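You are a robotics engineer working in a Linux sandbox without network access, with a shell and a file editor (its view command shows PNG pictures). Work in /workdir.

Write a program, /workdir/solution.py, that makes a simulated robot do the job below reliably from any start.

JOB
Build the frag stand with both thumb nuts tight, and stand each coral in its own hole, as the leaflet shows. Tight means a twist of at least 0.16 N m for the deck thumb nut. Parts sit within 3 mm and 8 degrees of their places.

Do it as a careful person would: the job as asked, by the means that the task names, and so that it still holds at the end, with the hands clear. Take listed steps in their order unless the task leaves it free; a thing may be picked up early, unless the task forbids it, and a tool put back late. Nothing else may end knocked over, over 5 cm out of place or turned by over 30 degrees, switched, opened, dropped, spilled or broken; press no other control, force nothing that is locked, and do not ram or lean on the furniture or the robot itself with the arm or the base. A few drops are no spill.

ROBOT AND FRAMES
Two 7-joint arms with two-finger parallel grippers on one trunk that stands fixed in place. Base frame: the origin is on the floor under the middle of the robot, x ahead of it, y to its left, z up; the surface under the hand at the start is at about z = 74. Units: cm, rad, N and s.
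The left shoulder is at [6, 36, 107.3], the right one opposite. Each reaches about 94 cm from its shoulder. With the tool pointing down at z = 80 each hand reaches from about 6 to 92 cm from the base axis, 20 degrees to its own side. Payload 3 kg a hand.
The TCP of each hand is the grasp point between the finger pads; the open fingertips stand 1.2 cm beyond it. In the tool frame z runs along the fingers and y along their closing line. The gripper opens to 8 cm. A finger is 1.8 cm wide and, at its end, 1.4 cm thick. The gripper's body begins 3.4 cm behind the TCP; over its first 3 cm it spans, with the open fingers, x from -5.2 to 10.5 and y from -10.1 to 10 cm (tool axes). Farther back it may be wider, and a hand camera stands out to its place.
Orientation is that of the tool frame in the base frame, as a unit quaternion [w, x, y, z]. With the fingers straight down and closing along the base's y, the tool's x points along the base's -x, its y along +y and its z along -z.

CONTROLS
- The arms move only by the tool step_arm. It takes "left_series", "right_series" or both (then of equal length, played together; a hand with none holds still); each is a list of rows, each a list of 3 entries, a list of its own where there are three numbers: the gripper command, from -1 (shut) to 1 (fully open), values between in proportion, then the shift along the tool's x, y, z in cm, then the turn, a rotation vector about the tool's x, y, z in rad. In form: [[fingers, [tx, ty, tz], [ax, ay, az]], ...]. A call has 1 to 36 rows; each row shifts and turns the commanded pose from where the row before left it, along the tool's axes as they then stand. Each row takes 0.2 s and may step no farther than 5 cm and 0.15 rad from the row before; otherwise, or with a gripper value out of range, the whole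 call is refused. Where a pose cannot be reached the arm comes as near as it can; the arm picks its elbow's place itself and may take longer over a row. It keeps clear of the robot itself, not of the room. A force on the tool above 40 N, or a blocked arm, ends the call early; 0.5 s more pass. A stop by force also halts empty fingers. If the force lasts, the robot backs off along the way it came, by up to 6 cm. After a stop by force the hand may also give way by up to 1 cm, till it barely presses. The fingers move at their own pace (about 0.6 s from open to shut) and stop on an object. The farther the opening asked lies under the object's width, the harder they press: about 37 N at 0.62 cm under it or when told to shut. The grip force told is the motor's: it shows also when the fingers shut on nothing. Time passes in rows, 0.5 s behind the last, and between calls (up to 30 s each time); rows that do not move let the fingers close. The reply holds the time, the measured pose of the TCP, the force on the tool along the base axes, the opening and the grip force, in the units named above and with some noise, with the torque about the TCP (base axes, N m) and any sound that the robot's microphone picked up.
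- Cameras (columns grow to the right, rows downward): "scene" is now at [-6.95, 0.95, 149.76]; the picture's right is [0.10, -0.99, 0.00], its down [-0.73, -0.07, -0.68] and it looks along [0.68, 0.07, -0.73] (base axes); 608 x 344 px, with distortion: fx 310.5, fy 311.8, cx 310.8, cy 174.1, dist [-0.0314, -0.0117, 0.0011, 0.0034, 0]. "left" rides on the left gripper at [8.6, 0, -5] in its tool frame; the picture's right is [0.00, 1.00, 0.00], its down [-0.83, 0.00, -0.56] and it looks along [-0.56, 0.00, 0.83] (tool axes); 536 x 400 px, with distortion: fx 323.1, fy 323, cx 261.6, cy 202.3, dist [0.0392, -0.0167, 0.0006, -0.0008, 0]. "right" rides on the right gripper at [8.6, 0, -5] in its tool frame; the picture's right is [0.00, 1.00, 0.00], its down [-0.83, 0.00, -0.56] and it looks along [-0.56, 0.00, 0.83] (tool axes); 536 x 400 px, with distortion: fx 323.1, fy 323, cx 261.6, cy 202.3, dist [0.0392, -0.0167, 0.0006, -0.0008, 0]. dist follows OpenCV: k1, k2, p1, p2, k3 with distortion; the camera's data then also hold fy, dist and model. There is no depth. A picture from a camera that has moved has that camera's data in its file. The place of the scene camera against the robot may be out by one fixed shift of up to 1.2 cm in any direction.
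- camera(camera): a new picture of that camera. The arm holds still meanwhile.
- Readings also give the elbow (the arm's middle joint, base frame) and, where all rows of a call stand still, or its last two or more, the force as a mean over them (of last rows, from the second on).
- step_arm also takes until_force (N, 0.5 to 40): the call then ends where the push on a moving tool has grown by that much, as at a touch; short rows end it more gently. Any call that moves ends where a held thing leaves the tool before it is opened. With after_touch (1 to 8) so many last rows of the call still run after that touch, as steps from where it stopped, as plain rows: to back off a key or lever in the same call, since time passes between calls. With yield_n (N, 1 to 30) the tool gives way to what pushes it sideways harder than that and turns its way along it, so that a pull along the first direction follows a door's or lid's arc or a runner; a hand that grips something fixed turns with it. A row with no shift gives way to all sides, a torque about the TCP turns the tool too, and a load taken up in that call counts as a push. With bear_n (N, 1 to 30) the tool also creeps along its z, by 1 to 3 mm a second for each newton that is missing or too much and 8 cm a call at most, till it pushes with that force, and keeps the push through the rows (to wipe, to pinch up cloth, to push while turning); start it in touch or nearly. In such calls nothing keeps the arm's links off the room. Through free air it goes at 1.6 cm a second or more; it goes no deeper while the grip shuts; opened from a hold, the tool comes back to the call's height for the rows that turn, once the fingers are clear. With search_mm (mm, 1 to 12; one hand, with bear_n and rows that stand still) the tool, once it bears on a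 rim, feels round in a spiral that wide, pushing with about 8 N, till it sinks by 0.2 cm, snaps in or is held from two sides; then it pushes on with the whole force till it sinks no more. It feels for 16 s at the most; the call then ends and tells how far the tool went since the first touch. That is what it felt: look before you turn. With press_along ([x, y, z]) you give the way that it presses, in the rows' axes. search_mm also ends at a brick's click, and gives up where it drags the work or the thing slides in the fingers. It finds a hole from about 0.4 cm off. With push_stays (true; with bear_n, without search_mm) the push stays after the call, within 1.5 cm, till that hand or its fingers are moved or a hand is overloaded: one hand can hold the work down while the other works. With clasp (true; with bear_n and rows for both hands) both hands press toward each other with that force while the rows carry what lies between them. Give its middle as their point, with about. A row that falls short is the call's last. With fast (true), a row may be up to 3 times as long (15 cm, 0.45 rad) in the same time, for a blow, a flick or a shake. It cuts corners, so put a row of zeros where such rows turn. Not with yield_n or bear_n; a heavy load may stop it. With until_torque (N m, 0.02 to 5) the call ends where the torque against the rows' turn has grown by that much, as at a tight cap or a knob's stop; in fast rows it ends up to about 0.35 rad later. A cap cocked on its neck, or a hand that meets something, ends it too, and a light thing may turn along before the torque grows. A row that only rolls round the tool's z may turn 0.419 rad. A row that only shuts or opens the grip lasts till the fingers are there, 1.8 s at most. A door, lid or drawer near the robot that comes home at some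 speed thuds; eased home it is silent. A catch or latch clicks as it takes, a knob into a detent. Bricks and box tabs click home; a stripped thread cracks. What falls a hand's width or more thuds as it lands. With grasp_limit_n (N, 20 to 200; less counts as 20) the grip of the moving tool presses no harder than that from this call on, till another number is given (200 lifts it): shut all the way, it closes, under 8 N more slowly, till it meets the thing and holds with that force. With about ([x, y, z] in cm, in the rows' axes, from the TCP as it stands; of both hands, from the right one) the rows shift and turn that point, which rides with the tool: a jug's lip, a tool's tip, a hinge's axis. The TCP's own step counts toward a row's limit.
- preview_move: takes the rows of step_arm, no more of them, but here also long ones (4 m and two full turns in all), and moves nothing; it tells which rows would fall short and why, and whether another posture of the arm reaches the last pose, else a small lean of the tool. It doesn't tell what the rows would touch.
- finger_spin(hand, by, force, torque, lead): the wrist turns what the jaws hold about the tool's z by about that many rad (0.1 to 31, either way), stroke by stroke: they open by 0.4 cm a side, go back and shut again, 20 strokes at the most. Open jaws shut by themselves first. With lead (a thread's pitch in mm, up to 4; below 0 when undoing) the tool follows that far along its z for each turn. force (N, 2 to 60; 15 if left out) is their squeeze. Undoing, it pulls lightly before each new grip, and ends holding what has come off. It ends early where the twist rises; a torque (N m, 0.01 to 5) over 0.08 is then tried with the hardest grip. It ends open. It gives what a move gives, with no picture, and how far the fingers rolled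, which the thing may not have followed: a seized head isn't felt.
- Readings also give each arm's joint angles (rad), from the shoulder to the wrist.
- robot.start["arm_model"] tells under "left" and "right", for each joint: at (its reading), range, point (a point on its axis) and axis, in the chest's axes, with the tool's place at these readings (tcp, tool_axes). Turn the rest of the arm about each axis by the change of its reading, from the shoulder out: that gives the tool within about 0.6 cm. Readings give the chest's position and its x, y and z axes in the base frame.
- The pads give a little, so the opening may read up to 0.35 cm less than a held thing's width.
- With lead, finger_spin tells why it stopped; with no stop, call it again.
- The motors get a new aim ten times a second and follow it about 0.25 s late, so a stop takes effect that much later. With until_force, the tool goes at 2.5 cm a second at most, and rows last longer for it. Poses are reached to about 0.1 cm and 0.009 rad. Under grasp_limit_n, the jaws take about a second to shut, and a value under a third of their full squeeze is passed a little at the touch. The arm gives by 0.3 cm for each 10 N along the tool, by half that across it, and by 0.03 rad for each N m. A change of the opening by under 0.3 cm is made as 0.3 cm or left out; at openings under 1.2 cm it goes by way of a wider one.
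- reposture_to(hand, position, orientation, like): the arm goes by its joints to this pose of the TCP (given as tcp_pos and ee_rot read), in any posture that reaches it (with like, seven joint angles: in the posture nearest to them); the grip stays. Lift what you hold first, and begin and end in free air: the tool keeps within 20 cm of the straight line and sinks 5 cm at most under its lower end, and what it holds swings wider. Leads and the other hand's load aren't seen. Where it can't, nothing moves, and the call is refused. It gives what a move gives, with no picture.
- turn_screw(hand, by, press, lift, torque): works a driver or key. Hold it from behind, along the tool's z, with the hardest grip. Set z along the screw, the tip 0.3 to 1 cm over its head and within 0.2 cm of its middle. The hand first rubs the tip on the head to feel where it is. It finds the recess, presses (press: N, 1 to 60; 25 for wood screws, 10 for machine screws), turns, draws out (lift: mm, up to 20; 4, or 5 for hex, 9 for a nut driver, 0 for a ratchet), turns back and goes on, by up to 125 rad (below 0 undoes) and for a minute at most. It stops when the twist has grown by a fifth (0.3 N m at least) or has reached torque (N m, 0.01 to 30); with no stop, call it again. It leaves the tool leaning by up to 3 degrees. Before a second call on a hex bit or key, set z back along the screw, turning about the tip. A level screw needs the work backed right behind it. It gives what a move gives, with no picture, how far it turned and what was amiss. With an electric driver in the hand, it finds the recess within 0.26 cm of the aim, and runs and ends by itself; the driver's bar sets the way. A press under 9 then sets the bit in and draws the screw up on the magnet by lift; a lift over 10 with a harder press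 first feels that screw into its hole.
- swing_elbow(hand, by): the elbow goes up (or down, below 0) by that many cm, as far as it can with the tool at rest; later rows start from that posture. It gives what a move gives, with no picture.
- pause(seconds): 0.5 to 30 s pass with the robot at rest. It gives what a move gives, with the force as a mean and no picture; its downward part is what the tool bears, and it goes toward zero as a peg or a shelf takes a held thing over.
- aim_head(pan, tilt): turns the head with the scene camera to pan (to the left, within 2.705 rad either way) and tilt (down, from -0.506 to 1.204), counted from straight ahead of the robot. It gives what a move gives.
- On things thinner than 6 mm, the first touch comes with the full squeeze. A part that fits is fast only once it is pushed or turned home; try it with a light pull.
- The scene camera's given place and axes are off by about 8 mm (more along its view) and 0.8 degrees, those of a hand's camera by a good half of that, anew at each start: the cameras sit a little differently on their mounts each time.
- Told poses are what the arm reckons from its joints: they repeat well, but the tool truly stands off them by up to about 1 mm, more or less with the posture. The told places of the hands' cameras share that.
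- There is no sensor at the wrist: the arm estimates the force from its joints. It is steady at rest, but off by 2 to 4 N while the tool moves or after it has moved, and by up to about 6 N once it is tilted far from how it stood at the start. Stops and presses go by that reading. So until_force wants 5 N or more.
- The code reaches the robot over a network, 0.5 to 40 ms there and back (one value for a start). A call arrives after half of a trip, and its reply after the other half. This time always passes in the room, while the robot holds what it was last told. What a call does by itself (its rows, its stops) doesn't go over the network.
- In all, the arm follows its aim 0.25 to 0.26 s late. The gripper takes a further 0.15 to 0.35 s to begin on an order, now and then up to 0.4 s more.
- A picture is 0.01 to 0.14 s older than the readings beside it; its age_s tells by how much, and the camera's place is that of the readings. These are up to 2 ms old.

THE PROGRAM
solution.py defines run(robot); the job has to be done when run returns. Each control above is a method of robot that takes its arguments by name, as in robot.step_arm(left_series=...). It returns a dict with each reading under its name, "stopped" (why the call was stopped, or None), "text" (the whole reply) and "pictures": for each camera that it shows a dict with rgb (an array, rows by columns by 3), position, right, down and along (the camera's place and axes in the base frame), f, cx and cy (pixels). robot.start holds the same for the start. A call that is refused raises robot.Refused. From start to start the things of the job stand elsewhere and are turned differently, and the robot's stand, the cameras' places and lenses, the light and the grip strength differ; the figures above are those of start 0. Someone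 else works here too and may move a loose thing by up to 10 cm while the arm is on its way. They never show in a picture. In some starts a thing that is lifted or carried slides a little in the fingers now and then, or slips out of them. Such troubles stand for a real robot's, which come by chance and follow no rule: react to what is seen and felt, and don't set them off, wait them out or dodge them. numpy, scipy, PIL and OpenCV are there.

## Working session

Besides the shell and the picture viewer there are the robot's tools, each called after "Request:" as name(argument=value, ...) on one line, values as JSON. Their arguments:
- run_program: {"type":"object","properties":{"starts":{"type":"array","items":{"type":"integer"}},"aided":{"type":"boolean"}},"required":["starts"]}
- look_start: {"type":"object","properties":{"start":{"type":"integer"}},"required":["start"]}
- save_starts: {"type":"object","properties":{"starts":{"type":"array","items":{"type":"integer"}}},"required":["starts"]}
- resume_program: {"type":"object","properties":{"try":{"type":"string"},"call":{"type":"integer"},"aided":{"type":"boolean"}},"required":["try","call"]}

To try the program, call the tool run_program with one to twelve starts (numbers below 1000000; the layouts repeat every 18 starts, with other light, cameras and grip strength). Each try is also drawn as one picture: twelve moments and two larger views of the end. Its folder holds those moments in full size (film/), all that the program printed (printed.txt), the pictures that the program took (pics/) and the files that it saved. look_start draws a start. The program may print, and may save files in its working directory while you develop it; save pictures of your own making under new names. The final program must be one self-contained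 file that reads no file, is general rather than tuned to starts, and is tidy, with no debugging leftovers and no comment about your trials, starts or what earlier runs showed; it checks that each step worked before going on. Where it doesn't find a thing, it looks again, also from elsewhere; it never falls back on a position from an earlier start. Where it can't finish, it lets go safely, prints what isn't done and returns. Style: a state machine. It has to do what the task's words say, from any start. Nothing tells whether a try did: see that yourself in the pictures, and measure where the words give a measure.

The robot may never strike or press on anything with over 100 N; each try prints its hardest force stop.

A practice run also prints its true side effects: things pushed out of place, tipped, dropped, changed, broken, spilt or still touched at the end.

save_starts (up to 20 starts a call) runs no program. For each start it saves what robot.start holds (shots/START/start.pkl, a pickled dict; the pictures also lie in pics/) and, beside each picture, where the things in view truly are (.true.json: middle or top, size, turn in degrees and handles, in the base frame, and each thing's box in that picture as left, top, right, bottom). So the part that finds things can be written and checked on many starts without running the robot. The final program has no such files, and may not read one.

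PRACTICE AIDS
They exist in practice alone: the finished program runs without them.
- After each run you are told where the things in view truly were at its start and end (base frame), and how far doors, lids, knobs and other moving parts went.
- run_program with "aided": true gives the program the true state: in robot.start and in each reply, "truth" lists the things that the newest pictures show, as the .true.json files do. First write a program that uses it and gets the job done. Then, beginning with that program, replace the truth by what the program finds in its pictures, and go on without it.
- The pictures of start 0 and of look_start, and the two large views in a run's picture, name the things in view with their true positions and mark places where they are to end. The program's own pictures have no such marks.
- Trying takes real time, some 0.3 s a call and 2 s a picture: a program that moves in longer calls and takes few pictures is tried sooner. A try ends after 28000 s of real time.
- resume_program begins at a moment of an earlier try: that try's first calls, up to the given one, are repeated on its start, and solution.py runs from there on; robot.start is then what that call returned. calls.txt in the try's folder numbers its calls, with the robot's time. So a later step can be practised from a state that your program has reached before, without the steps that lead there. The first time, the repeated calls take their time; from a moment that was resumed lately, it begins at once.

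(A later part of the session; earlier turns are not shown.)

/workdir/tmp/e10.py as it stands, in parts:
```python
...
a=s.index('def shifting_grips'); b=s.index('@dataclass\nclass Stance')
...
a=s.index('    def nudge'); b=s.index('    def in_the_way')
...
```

```bash
cd /workdir; sed -n 219,600p dev/p6_plan.py
```

```text
HOVER, SLACK, GRAZING = 7.0, 1.6, -0.35


def stances(arm, grip, body, room, slacks, closings=None, way_out=np.zeros(3), least=0.03):
    """All ways in which an arm can come down to a grip on a body, and go up again."""
    if closings is None:
        closings = ring(36)[:, :2] @ frame(body.axis, UP if abs(body.axis[2]) < 0.95 else heading(0.0)).T[1:]
    poses = [pose for pose in (grip.pose(body, closing) for closing in closings) if pose.axes[2, 2] < -0.45]
    if poses:
        reached = room.reaches(arm, poses + [pose.raised(HOVER) for pose in poses]).reshape(2, -1).all(axis=0)
        poses = list(itertools.compress(poses, reached))
    shifts = [UP * z for z in (0.0, 1.0, 2.5, 5.0)] + [way_out * t + UP * 0.2 for t in (0.5, 1.0) if way_out.any()]
    found = {}
    for squeeze, slack in enumerate(slacks):
        tight = [k for k in range(len(poses)) if k not in found or found[k].cost > 0.4 * squeeze + 0.3]
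        if not tight:
            break
        gaps = room.clearance([poses[k].moved(shift) for k in tight for shift in shifts], grip.width + slack)
        for k, gap in zip(tight, gaps.reshape(len(tight), -1).min(axis=1)):
            cost = 0.4 * squeeze + 3 * max(0.0, 1.0 - gap) ** 2 + 0.6 * (1 + poses[k].axes[2, 2])
            if gap > least and (k not in found or cost < found[k].cost):
                found[k] = Stance(poses[k], grip.width + slack, cost)
    return list(found.values())


def reluctance(arm, grip, body, shunned):
    """What speaks against an arm's grip on a body; `shunned` lists the hands and leans that have failed on it."""
    failures = sum(hand == arm.hand and abs(lean - grip.lean) <= 25 * grip.rough for hand, lean in shunned)
    return grip.cost + max(0.0, -arm.chain.side * body.foot[1]) / 40 + 1.5 * failures


def meeting(giver, taker, part, offered, room):
    """Where one hand presents a part and how the other takes it: both poses and the taker's grip."""
    held = hand_points(Pose(np.zeros(3), np.eye(3)), offered.width + 1.0)
    body = Body(part.kind, part.colour, offered.foot, offered.axis)
    level = np.cross(offered.axis, [0.0, 1.0, 0.0])
    for grip in setting_grips(part.kind)[:5]:
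        options = []
        for closing in (np.eye(3)[1], -np.eye(3)[1], level, -level):
            taken = grip.pose(body, closing)
            local = taken.local(held)
            fingers = finger_boxes(grip.width) + finger_boxes(grip.width + SLACK)
            if box_gaps(local, fingers).min() < 0.1 or box_gaps(local, HAND_BOXES).min() < 0.8:
                continue
            half = math.acos(np.clip(taken.axes[2, 2], -1, 1)) / 2
            for x, y, z, swing, share, yaw in itertools.product(
                    (50, 42), (0, 12, -12), (92, 98), (0.0, 0.4, -0.4), (1.0, 0.7, 1.3), (-math.pi / 2, math.pi / 2)):
                axes = turn(UP * swing) @ turn([-giver.chain.side * half * share, 0.0, 0.0]) @ pointing_down(yaw)
                first = Pose(np.array([x, y, z], float), axes)
                second = Pose(first.carry(taken.place), axes @ taken.axes)
                if (first.axes[1, 2] - second.axes[1, 2]) * taker.chain.side > 1.6 * math.sin(half):
                    cost = abs(share - 1) + abs(swing) + abs(y) / 30 + z / 15 - x / 30 - 0.3 * second.axes[2, 0]
                    options.append((cost, first, second))
        options = sorted(options, key=lambda option: option[0])[:240]
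        if options:
            _, firsts, seconds = zip(*options)
            backs = [pose.moved(-HOVER * pose.axes[:, 2]) for pose in seconds]
            good = room.reaches(giver, firsts) & room.reaches(taker, seconds) & room.reaches(taker, backs)
            for k in np.flatnonzero(good):
                if room.clearance([firsts[k], seconds[k]], 8.0).min() > 2.5:
                    return firsts[k], seconds[k], grip
    return None


# ---------------------------------------------------------------- what goes where

@dataclass(frozen=True)
class Part:
    """A part of the kit, its place on the base, and its foot's height there and on first touch."""
    kind: str
    colour: str
    u: float
    v: float
    level: float
    entry: float

    def __str__(self):
        return f"{self.colour} {self.kind}" + " coral" * (self.kind in CORALS)


NUT_START, NUT_TIGHT = 82.35, DECK_TOP
PARTS = (
    *(Part("spacer", "black", u, v, BASE_TOP, STUD_TOP) for u, v in STUDS),
    Part("deck", "white", 0.0, STUDS[0][1], DECK_TOP - THICK, STUD_TOP),
    *(Part("nut", "blue", u, v, NUT_TIGHT, STUD_TOP) for u, v in STUDS),
    *(Part("branch", colour, u, STUDS[0][1], DECK_TOP - STEM, DECK_TOP)
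      for colour, (u, _) in zip(("purple", "green", "pink", "blue", "yellow"), DECK_HOLES)),
    *(Part(kind, colour, u, v, BASE_TOP - STEM, BASE_TOP) for kind, colour, (u, v)
      in zip(("dome", "polyp") * 3, ("red", "green", "teal", "orange", "yellow", "purple"), BASE_HOLES)))
DECK = PARTS[2]
AWKWARD, LYING = 5.0, 0.9


@dataclass(eq=False)
class Seat:
    """Where a part is to be set down: on a plate, or with no plate on the table at (u, v)."""
    plate: Plate
    u: float
    v: float
    level: float
    entry: float
    final: bool = False

    @property
    def depth(self):
        return self.entry - self.level

    def body(self, part):
        foot = self.plate.at(self.u, self.v, self.level) if self.plate else np.array([self.u, self.v, self.level])
        return Body(part.kind, part.colour, foot, UP)


@dataclass
class Errand:
    """A plan for moving one part: to a seat, to a meeting with the other hand, or else into the open."""
    part: Part
    body: Body
    arm: Arm
    grip: Grip
    pick: Stance
    seat: Seat
    cost: float
    meeting: tuple = None
    put: Stance = None
    views: list = field(default_factory=list)
    tries: int = 0


@dataclass
class World:
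    """The large things, the loose parts' bodies, and the parts that are in place."""
    scenery: Scenery
    loose: dict
    done: set

    def home(self, part):
        level = NUT_START if part.kind == "nut" and part not in self.done else part.level
        return Seat(self.scenery.base, part.u, part.v, level, part.entry, final=True)

    def body(self, part):
        if part in self.done:
            return self.home(part).body(part)
        if part is DECK:
            deck = self.scenery.deck
            return Body(part.kind, part.colour, deck.at(0.0, 0.0, deck.top - THICK), UP)
        return self.loose[part]

    def bodies(self, but=None):
        return [self.body(part) for part in (*self.loose, *self.done) if part is not DECK and part is not but]

    def knows(self, part):
        return part in self.done or part in self.loose or part is DECK and self.scenery.deck is not None

    def waiting(self):
        return [part for part in PARTS if part not in self.done]

    def single_out(self, views, part):
        """Mask in pictures the other things that have a part's colour or, if it has none, stand before it."""
        for view in views:
            depth = self.body(part).gap(view.place) if part.colour not in HUES else 0.0
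            view.mask([body.skin() for body in self.bodies(part)
                       if body.colour == part.colour in HUES or body.gap(view.place) < depth])

    def vantages(self, errand):
        """Further poses from which to look at a part that lies, or that others hide from over it."""
        body, hover, room = errand.body, errand.pick.pose.raised(HOVER), self.room(errand.part)
        if errand.part is DECK or body.plumb and room.screening(hover, body) == 0:
            return []
        side, spins = unit(hover.axes[:, 1] * [1, 1, 0]), turn(UP * np.c_[[0.7, -0.7, 1.4, -1.4]])
        poses = [hover.moved(shift * side + 2 * UP) for shift in (5.0, -5.0)]
        poses += [Pose(body.middle + spin @ (hover.place - body.middle) + 2 * UP, spin @ hover.axes) for spin in spins]
        free = room.reaches(errand.arm, poses) & (room.clearance(poses, errand.pick.opening) > 1.5)
        return sorted(itertools.compress(poses, free), key=lambda pose: room.screening(pose, body))[:2]

    def room(self, but=None, site=None, extra=()):
        scenery = self.scenery
        if but is DECK:
            fallen = scenery.deck is not None and scenery.deck.top < DECK_REST_TOP
            scenery = replace(scenery, deck=None, rest=scenery.rest if fallen else None)
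        return Room(scenery, self.bodies(but), site, extra)

    def with_part(self, part, body):
        """This world with a loose part elsewhere, or without it."""
        loose = {other: known for other, known in {**self.loose, part: body}.items() if known}
        return World(self.scenery, loose, self.done)

    def before(self, part):
        """This world as it will be when a part's turn has come."""
        done = self.done | set(PARTS[:PARTS.index(part)])
        scenery = replace(self.scenery, deck=mounted_deck(self.scenery.base)) if DECK in done else self.scenery
        return World(scenery, {other: body for other, body in self.loose.items() if other not in done}, done)

    def way_out(self, body):
        """The level shift that frees a lying body from under the edge of a plate."""
        shift = np.zeros(3)
        for plate, half, _ in replace(self.scenery, rest=None).slabs() if body.tilt > 0 else ():
            skin, middle = plate.local(body.skin()), plate.local(body.middle)
            under = (abs(skin[:, :2]) < np.add(half, 0.1)).all(axis=1) & (skin[:, 2] < plate.top - 0.6)
            if under.any() and middle[2] < plate.top:
                k = np.argmax(abs(middle[:2]) - half)
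                sign = np.sign(middle[k])
                shift += plate.axes[:, k] * sign * (half[k] + 0.3 - (skin[under, k] * sign).min())
        return shift

    def picks(self, arm, part, grip, body):
        on_plate = body.tilt == 0 and body.foot[2] > TABLE + 0.3 and part is not DECK
        if on_plate and grip.deep:
            return []
        closings = self.scenery.deck.axes[:, 1] * [[1], [-1]] if part is DECK else None
        room = self.room(part, body.foot if on_plate else None)
        return stances(arm, grip, body, room, (SLACK, 0.9, 0.36), closings, self.way_out(body))

    def puts(self, arm, part, grip, seat):
        closings = seat.plate.axes[:, 1] * [[1], [-1]] if part is DECK else None
        body = seat.body(part)
        found = stances(arm, grip, body, self.room(part, body.foot), (0.9, 0.45), closings)
        if part.kind == "nut" and seat.final:
            return [put for put in found if grip.lean == 0 and arm.chain.roll_left(arm.chain.roll_of(put.pose)) > 3.0]
        return found

    def direct(self, arms, part, seat, shunned=()):
        """The best way for one hand to take a part to a seat, or None."""
        best, body = None, self.body(part)
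        for grip, arm in itertools.product(setting_grips(part.kind), arms):
            cost = reluctance(arm, grip, body, shunned) + 0.2 * arm.parked
            if best and cost > best.cost - 0.1:
                continue
            picks = self.picks(arm, part, grip, body)
            for pick, put in itertools.product(picks, picks and self.puts(arm, part, grip, seat)):
                first, second = arm.chain.roll_of(pick.pose), arm.chain.roll_of(put.pose)
                total = cost + pick.cost + put.cost + 0.08 * (abs(first - arm.roll) + abs(second - first))
                if not best or total < best.cost:
                    best = Errand(part, body, arm, grip, pick, seat, total)
        return best

    def by_both_hands(self, arms, part, shunned=()):
        """The best way to pick up a lying part and pass it on the right way up, or None."""
        body, options = self.body(part), []
        ends = [body, body.placed(body.middle, -body.axis)] if part.kind == "spacer" else [body]
        for grip, arm, end in itertools.product(offering_grips(part.kind), arms, ends):
            options += [Errand(part, end, arm, grip, pick, None, reluctance(arm, grip, body, shunned) + pick.cost)
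                        for pick in sorted(self.picks(arm, part, grip, end), key=lambda pick: pick.cost)[:1]]
        for errand in sorted(options, key=lambda option: option.cost):
            taker = arms[1 - arms.index(errand.arm)]
            errand.meeting = meeting(errand.arm, taker, part, errand.grip, self.room(part))
            if errand.meeting:
                return errand
        return None

    def by_any_hold(self, arms, part, shunned=()):
        """The best way to get hold of a part anyhow, or None."""
        body, best = self.body(part), None
        level, way_out = self.scenery.level_at(body.middle), self.way_out(body)
        room = self.room(part, np.array([*body.middle[:2], level]) if level > TABLE else None)
        for pose, grip in pinches(body, level):
            if best and grip.cost > best.cost - 0.3:
                break
            slacks = [slack for slack in (SLACK, 0.9, 0.36) if grip.width + slack <= 8.0]
            if not slacks or (room.clearance([pose, pose.raised(HOVER)], grip.width + 0.36) < [GRAZING, 0.2]).any():
                continue
            for arm in arms:
                for pick in stances(arm, grip, body, room, slacks, [pose.axes @ grip.line], way_out, GRAZING):
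                    cost = reluctance(arm, grip, body, shunned) + pick.cost
                    if not best or cost < best.cost:
                        best = Errand(part, body, arm, grip, pick, None, cost)
        return best

    def ranked(self, part, seats):
        """The free and distinct ones of some spare seats, the roomy and handy ones first."""
        others = np.array([body.middle[:2] for body in self.bodies()] + [[0.0, 0.0]])

        def crowding(seat):
            place = seat.body(part).middle
            gap = np.linalg.norm(others - place[:2], axis=1).min()
            handy = np.linalg.norm(place - self.home(part).body(part).foot) + 2 * abs(place[0] - 58)
            aside, inland = abs(self.scenery.base.local(place)[0]), self.scenery.inland([place])[0]
            return math.inf if gap < 4.5 else handy / 8 - 1.5 * min(gap, 10) - min(aside, 26) / 3 - min(inland, 7) / 3

        chosen = []
        for seat in sorted((seat for seat in seats if crowding(seat) < math.inf), key=crowding):
            if all(other.body(part).gap(seat.body(part).foot) > 3.5 for other in chosen):
                chosen.append(seat)
        return chosen

    def table_seats(self, part):
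        """Free places on the table, well away from its edges."""
        places = np.array(list(itertools.product(range(42, 82, 2), range(-56, 57, 2), [TABLE + 2.0])))
        places = places[(self.scenery.inland(places) > 2) & (self.room(part).distance(places) > 4.0)]
        return self.ranked(part, [Seat(None, x, y, TABLE, TABLE) for x, y, _ in places])

    def spare_seats(self, part):
        """Where a part can stand for a while: a coral in a rack, the deck on its rest."""
        racks, rest = self.scenery.racks, self.scenery.rest
        if part is DECK:
            return [Seat(rest, 0.0, 0.0, rest.top, rest.top)]
        holes = [Seat(rack, u, v, RACK_TOP - STEM, RACK_TOP) for rack in racks for u, v in RACK_HOLES]
        return self.ranked(part, holes * (part.kind in CORALS)) or self.table_seats(part)

    def open_poses(self, arm, part, grip):
        """Poses from which a hand, leaning as it does, can take its load straight down to the table."""
        room, load = self.room(), grip.boxes(part)
        for seat, angle in itertools.product(self.table_seats(part), np.arange(12) * math.tau / 12):
            pose = Pose(np.array([seat.u, seat.v, TABLE]), turn(UP * angle) @ arm.pose.axes)
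            lowest = min(pose.carry(box_corners(*box))[:, 2].min() for box in load + finger_boxes(arm.width))
            poses = [pose.raised(TABLE - lowest + z) for z in (1.0, 3.0, 5.0, HOVER)]
            if room.clearance(poses, arm.width + 1.5, load).min() > 1.5 and room.reaches(arm, poses).all():
                yield poses[-1]

    def open_pose(self, arms, arm, part, grip):
        """The one of the first open poses that leaves a part easiest to pick up again, or None."""
        def effort(pose):
            body = grip.body(part, pose.raised(-HOVER))
            errand = body.tilt > LYING and self.with_part(part, body).by_both_hands(arms, part)
            return (errand.cost if errand else 2 * AWKWARD) + 0.08 * abs(arm.chain.roll_of(pose) - arm.roll)

        return min(itertools.islice(self.open_poses(arm, part, grip), 10), key=effort, default=None)

    def good_seats(self, arms, part):
        """Spare seats from which a part can later be put in its place."""
        for seat in self.spare_seats(part)[:10]:
            later = self.with_part(part, seat.body(part)).before(part) if part is not DECK else None
            errand = later and later.direct(arms, part, later.home(part))
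            if part is DECK or errand and errand.cost < AWKWARD:
                yield seat

    def aside(self, arms, part, shunned=()):
        """A way to bring a part to where it stands upright and handy, or a step towards that, or None."""
        body, errand = self.body(part), None
        if body.tilt > LYING:
            errand = self.by_both_hands(arms, part, shunned)
        elif any(self.picks(arm, part, grip, body) for grip in setting_grips(part.kind) for arm in arms):
            errands = (self.direct(arms, part, seat, shunned) for seat in self.good_seats(arms, part))
            errand = next(filter(None, errands), None)
        if body.tilt == 0 or errand and errand.cost < 2.5:
            return errand
        shift = self.by_any_hold(arms, part, shunned)
        return shift if shift and shift.cost < (errand.cost if errand else AWKWARD) - 1 else errand

    def in_the_way(self, arms, part):
        """A loose part that keeps the hands from another or from its place, or None."""
        world, places = self, [self.body(part).middle, self.home(part).body(part).middle]
        for other in sorted(self.loose.keys() - {part}, key=lambda other: self.loose[other].gap(places))[:6]:
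            world = world.with_part(other, None)
            if world.direct(arms, part, world.home(part)) or part is not DECK and world.aside(arms, part):
                return other
        return None

    def next_errand(self, arms, shunned, settled):
        """First set up what lies or will be hard to get at; then take the next part to its place.

        `settled` holds the parts that have been weighed up for that since they last moved.
        """
        waiting = self.waiting()
        for part in sorted((part for part in waiting if part in self.loose), key=lambda part: self.loose[part].tilt == 0):
            if part not in settled:
                later = self.before(part)
                errand = self.loose[part].tilt == 0 and later.direct(arms, part, later.home(part))
                effort = errand.pick.cost + errand.grip.cost if errand else math.inf
                other = effort > 2.0 and self.aside(arms, part, shunned[part])
                if other and other.cost < effort - 1:
                    return other
                settled.add(part)
        part = waiting[0]
        errand = self.direct(arms, part, self.home(part), shunned[part])
        if not errand or len(shunned[part]) % 3 == 2:
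            errand = part is not DECK and self.aside(arms, part, shunned[part]) or errand
        if errand:
            return errand
        other = self.in_the_way(arms, part)
        errand = other and (self.aside(arms, other, shunned[other]) or self.by_any_hold(arms, other, shunned[other]))
        return errand or part is not DECK and self.by_any_hold(arms, part, shunned[part])
```

```bash
cd /workdir; sed -n 56,560p dev/p7_job.py
```

```text
# ---------------------------------------------------------------- the job

MOST_TROUBLES, MOST_PLANS = 30, 80
FREE_AIR = 93.0
EMPTY, TIGHT, PITCH = 0.3, 0.25, 0.1
FREE_TURN, STROKE = 5.3 * math.tau, 5.2


class Job:
    """The state machine: each state is a method that does one step and returns the next state."""

    def __init__(self, robot):
        self.robot = robot
        self.arms = [Arm(robot, hand) for hand in HANDS]
        self.world = self.errand = None
        self.surveyed = self.in_doubt = self.held = False
        self.shunned, self.settled, self.ghosts = collections.defaultdict(list), set(), []
        self.turned, self.plans, self.sightings = collections.Counter(), 0, 0

    def run(self):
        state, troubles = self.survey, 0
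        while state and troubles < MOST_TROUBLES + 3:
            try:
                state = state()
            except (Trouble, self.robot.Refused, ValueError, IndexError, cv2.error) as trouble:
                print(f"{state.__name__}: {trouble}")
                troubles += 1
                state = self.recover if troubles < MOST_TROUBLES else self.finish
        missing = ", ".join(map(str, self.world.waiting() if self.world else PARTS))
        print(f"Not done: {missing}." if missing else "The stand is built and every coral stands in its hole.")

    # ------------------------------------------------------------ moving and looking

    def other(self, arm):
        return self.arms[1 - self.arms.index(arm)]

    def load(self, arm):
        """The boxes, in the tool frame, of what a hand holds."""
        return self.errand.grip.boxes(self.errand.part) if self.held and self.errand.arm is arm else []

    def travel(self, arm, goal, opening=None):
        """Go by a free way to a pose; an arm that has got twisted is set right first."""
        opening, load, other = arm.opening if opening is None else opening, self.load(arm), self.other(arm)
        room = self.world.room(extra=[hand_points(other.pose, other.width, self.load(other))])
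        width = arm.width if load else max(opening, arm.width)
        way = room.way(arm, goal, width, load)
        arm.parked = False
        if not load and arm.twisted > 1.0 or not arm.can_follow(way):
            back = room.way(arm, PARKED[arm.hand], width, load)
            if arm.can_follow(back):
                arm.move(*back)
            else:
                arm.feel(arm.aim.raised(max(0.0, FREE_AIR + 4 - arm.pose.place[2])), 12.0, 2.0)
            if arm.pose.place[2] > FREE_AIR:
                arm.untwist(PARKED[arm.hand])
            way = room.way(arm, goal, width, load)
            if not arm.can_follow(way):
                raise Trouble(f"the {arm.hand} arm cannot follow its way")
        arm.move(*way, opening=opening)

    def park(self, arm):
        if not arm.parked:
            self.travel(arm, PARKED[arm.hand])
            arm.parked = True

    def tour(self, poses):
        """Pictures from both hands along a tour."""
        for arm in self.arms if self.world else ():
            self.park(arm)
            if arm.twisted > 0.3:
                arm.untwist(arm.aim)
        for arm in self.arms:
            arm.opening, arm.parked = 8.0, False
        views = []
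        for pair in poses:
            move_together(self.arms, [[pose] for pose in pair])
            views += [self.look(arm) if self.world else arm.look([]) for arm in self.arms]
        return views

    def rack_views(self):
        """Close pictures of the racks, which sharpen the cameras' calibration."""
        views, room = [], self.world.room()
        for rack, yaw in itertools.product(self.world.scenery.racks, (-0.9, 0.9)):
            arm, pose = self.arms[int(rack.y < 0)], pose_at(rack.x, rack.y, 87.0, yaw).moved(-1.5 * heading(yaw))
            if room.reaches(arm, [pose])[0] and room.clearance([pose], 8.0)[0] > 2:
                self.park(self.other(arm))
                self.travel(arm, pose)
                views.append(self.look(arm))
        return views

    def look(self, arm):
        """A picture from a hand, with the small parts and the hand's load masked."""
        things = [body.skin() for body in self.world.bodies()]
        for box in self.load(arm):
            part, grip = self.errand.part, self.errand.grip
            things.append(arm.pose.carry(box_corners(*box)) if part is DECK else grip.body(part, arm.pose).skin())
        view = arm.look(self.world.scenery.solids() + things)
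        view.mask(things)
        return view

    def follow(self, plate, view, pivot):
        """Bring the place of the stand, a rack or the loose deck up to date, if a picture shows enough of it."""
        scenery = self.world.scenery
        outlines = {scenery.base: stand_outline if scenery.mounted else base_outline, scenery.deck: deck_outline}
        outline = outlines.get(plate, rack_outline)
        if len(outline(view, plate)) < 12:
            return
        seen, share = track_plate(view, plate, outline, pivot)
        if share < 0.28:
            raise Trouble("a plate is not where it was")
        plate.follow(seen)
        if scenery.mounted:
            scenery.deck.follow(mounted_deck(scenery.base))

    def sight_part(self):
        """Look at the errand's part once more and aim the grip at it; tells whether the plan still holds."""
        errand, world, part = self.errand, self.world, self.errand.part
        errand.views.append(self.look(errand.arm))
        closing = errand.pick.pose.axes @ errand.grip.line
        if part is DECK:
            self.follow(world.scenery.deck, errand.views[-1], errand.pick.pose.place)
            body, closing = world.body(DECK), world.scenery.deck.crosswise(closing)
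        else:
            world.single_out(errand.views, part)
            body, score = find_again(errand.views, errand.body, world.scenery)
            if score < 0.55:
                self.ghosts += [errand.body] if score < 0.3 else []
                raise Trouble(f"the {part} is not where it was")
            world.loose[part] = body
        shift = np.linalg.norm(body.spine() - errand.body.spine(), axis=1).max()
        errand.body, errand.pick.pose = body, errand.grip.pose(body, closing)
        return shift < 0.7 and errand.arm.can_follow([errand.pick.pose])

    def sight_load(self, views):
        """See how the part sits in the hand by now."""
        errand, pose = self.errand, self.errand.arm.pose
        body, share = sight_held(views, errand.grip.body(errand.part, pose), pose.place, pose.axes)
        if share < 0.2:
            raise Trouble(f"the {errand.part} cannot be made out in the hand")
        errand.grip = errand.grip.as_seen(body, pose)

    def holds_well(self):
        width, grip = self.errand.arm.width, self.errand.grip
        return width > EMPTY if grip.rough else abs(width - grip.width) < 0.35

    def check_hold(self):
        if not self.holds_well():
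            raise Trouble(f"the {self.errand.arm.hand} hand does not hold the {self.errand.part} as it should")

    def height(self):
        """How far the held part is above its seat."""
        return self.errand.arm.pose.carry(self.errand.grip.foot)[2] - self.errand.seat.level

    # ------------------------------------------------------------ states: finding and taking

    def survey(self):
        """Look over the whole table; look again from elsewhere as long as something is missing."""
        views, known, self.surveyed, self.in_doubt = [], self.world, False, False
        for poses in TOURS:
            views += self.tour(poses)
            scenery = find_scenery(views, known and known.scenery)
            if scenery and not self.world:
                self.world = World(scenery, {}, set())
                views += self.rack_views()
                scenery = find_scenery(views)
            if scenery:
                for view in views:
                    view.balance(scenery.solids(), view.gain)
                self.world = find_world(views, scenery, known.done if known else set(), self.ghosts)
                self.surveyed = True
                if all(map(self.world.knows, PARTS)):
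                    break
                self.ghosts = []
        if not self.surveyed:
            print("survey: the base or the deck cannot be found")
            return self.finish
        self.settled = {part for part in self.settled if part in known.loose and part in self.world.loose
                        and np.linalg.norm(known.loose[part].middle - self.world.loose[part].middle) < 0.7}
        return self.choose

    def choose(self):
        """Plan the next errand; when none is left, look everything over once more."""
        self.errand, waiting = None, self.world.waiting()
        if self.in_doubt:
            return self.survey
        self.plans += 1
        if waiting and self.world.knows(waiting[0]) and self.plans < MOST_PLANS:
            self.errand = self.world.next_errand(self.arms, self.shunned, self.settled)
        if self.errand:
            self.surveyed = False
            return self.approach
        if waiting and self.surveyed:
            print(f"choose: the {waiting[0]} cannot be found or got at")
        return self.finish if self.surveyed else self.survey

    def approach(self):
        """Go over the part and look at it closely; at one that lies or is hidden, from its sides as well."""
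        errand, arm = self.errand, self.errand.arm
        self.sightings += 1
        if self.sightings > 3:
            raise Trouble(f"the {errand.part} looks different each time")
        self.park(self.other(arm))
        for pose in self.world.vantages(errand):
            self.travel(arm, pose, errand.pick.opening)
            errand.views.append(self.look(arm))
        self.travel(arm, errand.pick.pose.raised(HOVER), errand.pick.opening)
        return self.take if self.sight_part() else self.choose

    def take(self):
        """Come down round the part and shut the fingers."""
        errand, arm, world = self.errand, self.errand.arm, self.world
        if not arm.feel(errand.pick.pose.raised(2.2), 10.0, 1.0):
            raise Trouble(f"the {arm.hand} hand met something over the {errand.part}")
        if not self.sight_part():
            arm.move(arm.aim.raised(HOVER - 2.2))
            return self.choose
        arm.move(errand.pick.pose.raised(1.5))
        arm.trim(errand.pick.pose.raised(1.5))
        arm.feel(arm.aim.raised(-1.5), 8.0, 0.4)
        if np.linalg.norm(arm.pose.place - errand.pick.pose.place) > 0.3:
            raise Trouble(f"the {arm.hand} hand met something beside the {errand.part}")
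        arm.trim(errand.pick.pose, 0.09)
        errand.grip, self.sightings = errand.grip.as_taken(errand.body, arm.pose), 0
        arm.grip(0.0)
        self.check_hold()
        world.loose.pop(errand.part, None)
        home = world.home(errand.part)
        if errand.part.kind == "nut" and errand.body.tilt == 0 and errand.body.gap(home.body(errand.part).foot) < 0.6:
            errand.seat = home
            return self.run_down
        return self.lift

    def lift(self):
        """Draw the part out from under any edge, and up."""
        errand, arm = self.errand, self.errand.arm
        way_out, self.held = self.world.way_out(errand.body), True
        if errand.part is DECK:
            self.world.scenery.deck = None
        if way_out.any():
            arm.feel(arm.aim.moved(way_out + UP * 0.2), 10.0, 0.4)
        arm.rise(HOVER)
        self.check_hold()
        return self.carry if errand.seat else self.pass_on if errand.meeting else self.shed

    def pass_on(self):
        """Present the part to the other hand, which takes it by its upper end."""
        errand, giver = self.errand, self.errand.arm
        taker, part = self.other(giver), errand.part
        first, second, grip = errand.meeting
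        self.travel(giver, first)
        self.check_hold()
        self.travel(taker, second.backed(2 * HOVER), grip.width + SLACK)
        taker.move(second.backed(HOVER), step=2.5)
        self.sight_load([self.look(giver), self.look(taker)])
        body = errand.grip.body(part, giver.pose)
        pose = grip.pose(body, second.axes[:, 1])
        if taker.feel(pose.backed(1.5), 8.0, 1.0):
            taker.trim(pose.backed(1.5))
            taker.feel(pose, 8.0, 0.4)
            taker.trim(pose, 0.09)
            grip = grip.as_taken(body, taker.pose)
            taker.grip(0.0)
        if abs(taker.width - grip.width) > 0.35:
            taker.grip(grip.width + SLACK)
            taker.move(second.backed(2 * HOVER), step=2.0)
            raise Trouble(f"the {taker.hand} hand did not get the {part}")
        self.errand = Errand(part, body, taker, grip, None, None, 0.0)
        giver.grip(errand.grip.width + 1.0)
        giver.move(giver.aim.backed(HOVER), step=2.0)
        self.park(giver)
        return self.stow

    # ------------------------------------------------------------ states: setting down

    def stow(self):
        """Choose a spare place for the held part."""
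        errand, world = self.errand, self.world
        seats = itertools.chain(world.good_seats(self.arms, errand.part), world.spare_seats(errand.part))
        errand.seat = next((seat for seat in seats if world.puts(errand.arm, errand.part, errand.grip, seat)), None)
        return self.carry if errand.seat and self.holds_well() else self.shed

    def carry(self):
        """Take the part over its seat."""
        errand, arm = self.errand, self.errand.arm
        puts = self.world.puts(arm, errand.part, errand.grip, errand.seat)
        if not puts:
            raise Trouble(f"there is no room to set down the {errand.part}")
        errand.put = min(puts, key=lambda put: put.cost + 0.08 * abs(arm.chain.roll_of(put.pose) - arm.roll))
        errand.tries = 0
        self.travel(arm, errand.put.pose.raised(errand.seat.depth + 5.0))
        self.check_hold()
        return self.line_up

    def line_up(self):
        """Look at the seat and the held part, and bring the part just over the seat."""
        errand, arm, seat, part = self.errand, self.errand.arm, self.errand.seat, self.errand.part
        screwed = part.kind == "nut" and seat.final
        for height in (0.6,) if errand.tries else (2.2, 0.6):
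            view, closing = self.look(arm), errand.put.pose.axes[:, 1]
            self.sight_load([view])
            if seat.plate and seat.plate is not self.world.scenery.rest:
                self.follow(seat.plate, view, seat.body(part).foot)
            if screwed and abs(errand.grip.lean) > 5:
                raise Trouble("the nut has turned in the fingers")
            grip = replace(errand.grip, axis=-UP) if screwed else errand.grip
            errand.put.pose = grip.pose(seat.body(part), seat.plate.crosswise(closing) if part is DECK else closing)
            goal = errand.put.pose.raised(seat.depth + height)
            if not arm.feel(goal, 10.0, 0.8):
                raise Trouble(f"the way down with the {part} was cut short: {arm.stopped}")
            self.check_hold()
        arm.trim(goal, 0.06)
        errand.tries += 1
        return self.start_nut if screwed else self.set_down

    def set_down(self):
        """Lower the part until it bears; on a rim, feel round for the way in."""
        arm, depth = self.errand.arm, self.errand.seat.depth
        arm.lower(depth + 1.3, lambda: self.height() < 0.6 or depth - 0.4 < self.height() < depth + 0.2)
        self.check_hold()
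        if self.height() > max(0.6, depth - 0.4):
            arm.bear(6, search_mm=4)
            self.check_hold()
        if 0.6 < self.height() < depth - 0.4:
            arm.bear(8, yield_n=3)
            self.check_hold()
        return self.let_go if self.height() < 0.6 else self.back_off

    def back_off(self):
        """The part has not gone in: lift it and try again."""
        errand, arm = self.errand, self.errand.arm
        arm.feel(arm.aim.raised(errand.seat.depth - self.height() + 2.2), 12.0, 0.5)
        self.check_hold()
        if errand.tries >= 3:
            raise Trouble(f"the {errand.part} does not go into its place")
        return self.line_up

    def let_go(self):
        """Open the fingers, rise, and see that the part stands where it should."""
        errand, arm, world = self.errand, self.errand.arm, self.world
        part, seat = errand.part, errand.seat
        if self.held:
            arm.grip(errand.put.opening)
            self.held = False
        if seat.final:
            world.done.add(part)
        elif part is not DECK:
            world.loose[part] = seat.body(part)
        if part is DECK:
            world.scenery.deck = mounted_deck(seat.plate) if seat.final else replace(seat.plate, top=DECK_REST_TOP)
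        self.settled.add(part)
        arm.rise(HOVER)
        if seat.final:
            view = self.look(arm)
            self.follow(seat.plate, view, seat.body(part).foot)
            if part.kind in CORALS and not is_home([view], part, world):
                world.done.remove(part)
                raise Trouble(f"the {part} does not seem to stand in its hole")
        self.shunned.clear()
        return self.choose

    # ------------------------------------------------------------ states: the nuts

    def start_nut(self):
        """Touch the stud with the nut, at and round the aim, until it sinks onto the thread."""
        arm, start, touches = self.errand.arm, self.errand.arm.aim, []
        offsets = [np.zeros(3), *(0.2 * ring(5)), *(0.38 * ring(7))]
        while offsets and len(touches) < 16:
            offset = offsets.pop(0)
            if touches:
                arm.move(arm.aim.raised(start.place[2] - arm.aim.place[2]), start.moved(offset), step=0.5)
                arm.trim(start.moved(offset))
            arm.lower(1.7, lambda: self.height() < 0.6)
            self.check_hold()
            touches.append((self.height(), *offset))
            if self.height() < max(0.12, max(touches)[0] - 0.2):
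                self.held, self.turned[self.errand.part] = False, 0.0
                return self.run_down
            if min(touches)[0] < self.height() - 0.2 and min(touches)[1:] != tuple(offset):
                offsets.insert(0, np.array(min(touches)[1:]))
        return self.back_off

    def run_down(self):
        """Turn the nut in long strokes for as long as it is sure to run free."""
        arm, nut = self.errand.arm, self.errand.part
        sweep = [Pose(arm.pose.place, turn(UP * angle) @ arm.pose.axes) for angle in np.arange(0, math.tau, 0.2)]
        stroke = STROKE if self.world.room(site=arm.pose.place - UP * 2).clearance(sweep, 3.2).min() > 0.4 else 1.2
        stops = 0
        while self.turned[nut] < FREE_TURN - 0.5 and stops < 2:
            roll = arm.roll
            arm.grip(0.0)
            self.check_hold()
            angle = max(0.05, min(stroke, arm.chain.roll_left(roll) - 0.25, FREE_TURN - self.turned[nut]))
            free = arm.screw(angle, PITCH / math.tau)
            self.turned[nut] += angle if free else abs(arm.roll - roll)
            stops = 0 if free else stops + 1
            arm.grip(3.2)
            back = stroke if self.turned[nut] < FREE_TURN - 0.5 else stroke / 2
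            arm.screw(-min(back, STROKE + 0.25 - arm.chain.roll_left(arm.roll)), 0.0)
        return self.tighten

    def tighten(self):
        """Spin the nut on until the twist rises, and test that it bears that twist."""
        arm, nut, proofs = self.errand.arm, self.errand.part, 0
        for _ in range(8):
            arm.move(arm.aim.raised(max(0.0, NUT_TIGHT + 1.6 - arm.pose.place[2])))
            reply = self.robot.finger_spin(hand=arm.hand, by=8.0, force=22.0, lead=10 * PITCH, torque=TIGHT)
            arm.settle(reply, exact=False)
            arm.opening = arm.width
            self.turned[nut] += abs(reply["fingers rolled"])
            if self.turned[nut] > FREE_TURN - math.tau:
                proofs += ("twist" in arm.stopped) + self.bears_twist()
            if proofs >= 2:
                return self.let_go
        raise Trouble("a nut does not come tight")

    def bears_twist(self):
        """Turn the nut on by a few degrees with the hardest grip; tells whether it stood firm."""
        arm, idle, twists = self.errand.arm, [], []
        arm.screw(-max(0.2, 1.3 - arm.chain.roll_left(arm.roll)), 0.0)
        for _ in range(5):
            arm.screw(0.03, 0.0)
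            idle.append(arm.twist)
        arm.grip(0.0)
        self.check_hold()
        while len(twists) < 4 or len(twists) < 8 and np.mean(twists[-3:]) < 0.2:
            arm.screw(0.03, 0.0)
            twists.append(arm.twist - np.mean(idle[1:]))
        arm.grip(3.6)
        return bool(np.mean(twists[-3:]) >= 0.2)

    # ------------------------------------------------------------ states: when something went wrong

    def recover(self):
        """Get the hand clear, and see what it still holds."""
        errand, reply = self.errand, self.robot.pause(seconds=1.0)
        self.sightings, self.in_doubt = 0, True
        for arm in self.arms:
            arm.settle(reply)
        if not errand:
            return self.survey
        arm = errand.arm
        self.shunned[errand.part].append((arm.hand, errand.grip.lean))
        self.held = self.held and arm.width > EMPTY
        if not self.held and arm.opening < EMPTY:
            arm.grip(max(arm.width + 0.9, 3.0))
        arm.feel(arm.aim.raised(np.clip(90 - arm.pose.place[2], 0.0, HOVER)), 12.0, 0.5)
        if not self.held:
            self.errand = None
            return self.survey
        self.park(self.other(arm))
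        return self.stow if self.holds_well() and errand.seat and errand.seat.final else self.shed

    def shed(self):
        """Lay the held part down on an open place of the table, however it sits in the hand."""
        errand, arm = self.errand, self.errand.arm
        errand.seat = None
        pose = self.world.open_pose(self.arms, arm, errand.part, errand.grip)
        if pose:
            self.travel(arm, pose)
        self.lay_down()
        return self.survey

    def lay_down(self):
        arm = self.errand.arm
        arm.lower(arm.pose.place[2] - TABLE, lambda: False)
        arm.grip(min(8.0, max(arm.width + 1.0, 3.6)))
        self.held, self.errand = False, None
        arm.rise(HOVER)

    def finish(self):
        """Lay down anything held, and take the hands clear."""
        if self.held:
            self.lay_down()
        for arm in self.arms if self.world else ():
            self.park(arm)
        return None


def run(robot):
    Job(robot).run()
```

```bash
cd /workdir; cat > tmp/m229.py <<'E'
import sys,glob,cv2,numpy as np,os
d=sys.argv[1]; a,b,n=map(int,sys.argv[2:5])
fs=sorted(glob.glob(d+'/pics/*.png'),key=lambda f:int(os.path.basename(f).split('_')[0]))
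fs=[f for f in fs if a<=int(os.path.basename(f).split('_')[0])<=b]
fs=[fs[i] for i in sorted(set(np.linspace(0,len(fs)-1,n).astype(int)))]
ims=[]
for f in fs:
    im=cv2.resize(cv2.imread(f)[::-1,::-1],(268,200)); cv2.putText(im,os.path.basename(f)[:-4],(3,195),0,.5,(0,0,255),2); ims.append(im)
while len(ims)%6: ims.append(np.zeros_like(ims[0]))
cv2.imwrite('/workdir/tmp/a.png',np.vstack([np.hstack(ims[i:i+6]) for i in range(0,len(ims),6)]))
E
awk 'NR%60==0' runs/060_start229/calls.txt | tr '\n' ';'; python tmp/m229.py runs/060_start229 440 660 48
```

```text
60 99.4 s step_arm;120 164.7 s camera;180 303.0 s step_arm;240 383.7 s step_arm;300 495.5 s step_arm;360 569.4 s step_arm;420 643.6 s step_arm;480 729.2 s step_arm;540 806.7 s step_arm;600 892.7 s camera;660 989.4 s preview_move;720 1071.2 s step_arm;780 1162.5 s camera;840 1239.1 s step_arm;900 1331.0 s step_arm;960 1414.8 s camera;1020 1493.0 s step_arm;1080 1571.0 s camera;1140 1648.4 s camera;1200 1741.5 s step_arm;1260 1816.8 s camera;1320 1894.9 s step_arm;1380 1981.0 s step_arm;1440 2060.7 s step_arm;1500 2136.4 s camera;1560 2208.8 s camera;1620 2293.5 s step_arm;1680 2362.7 s step_arm;1740 2454.2 s step_arm;
```

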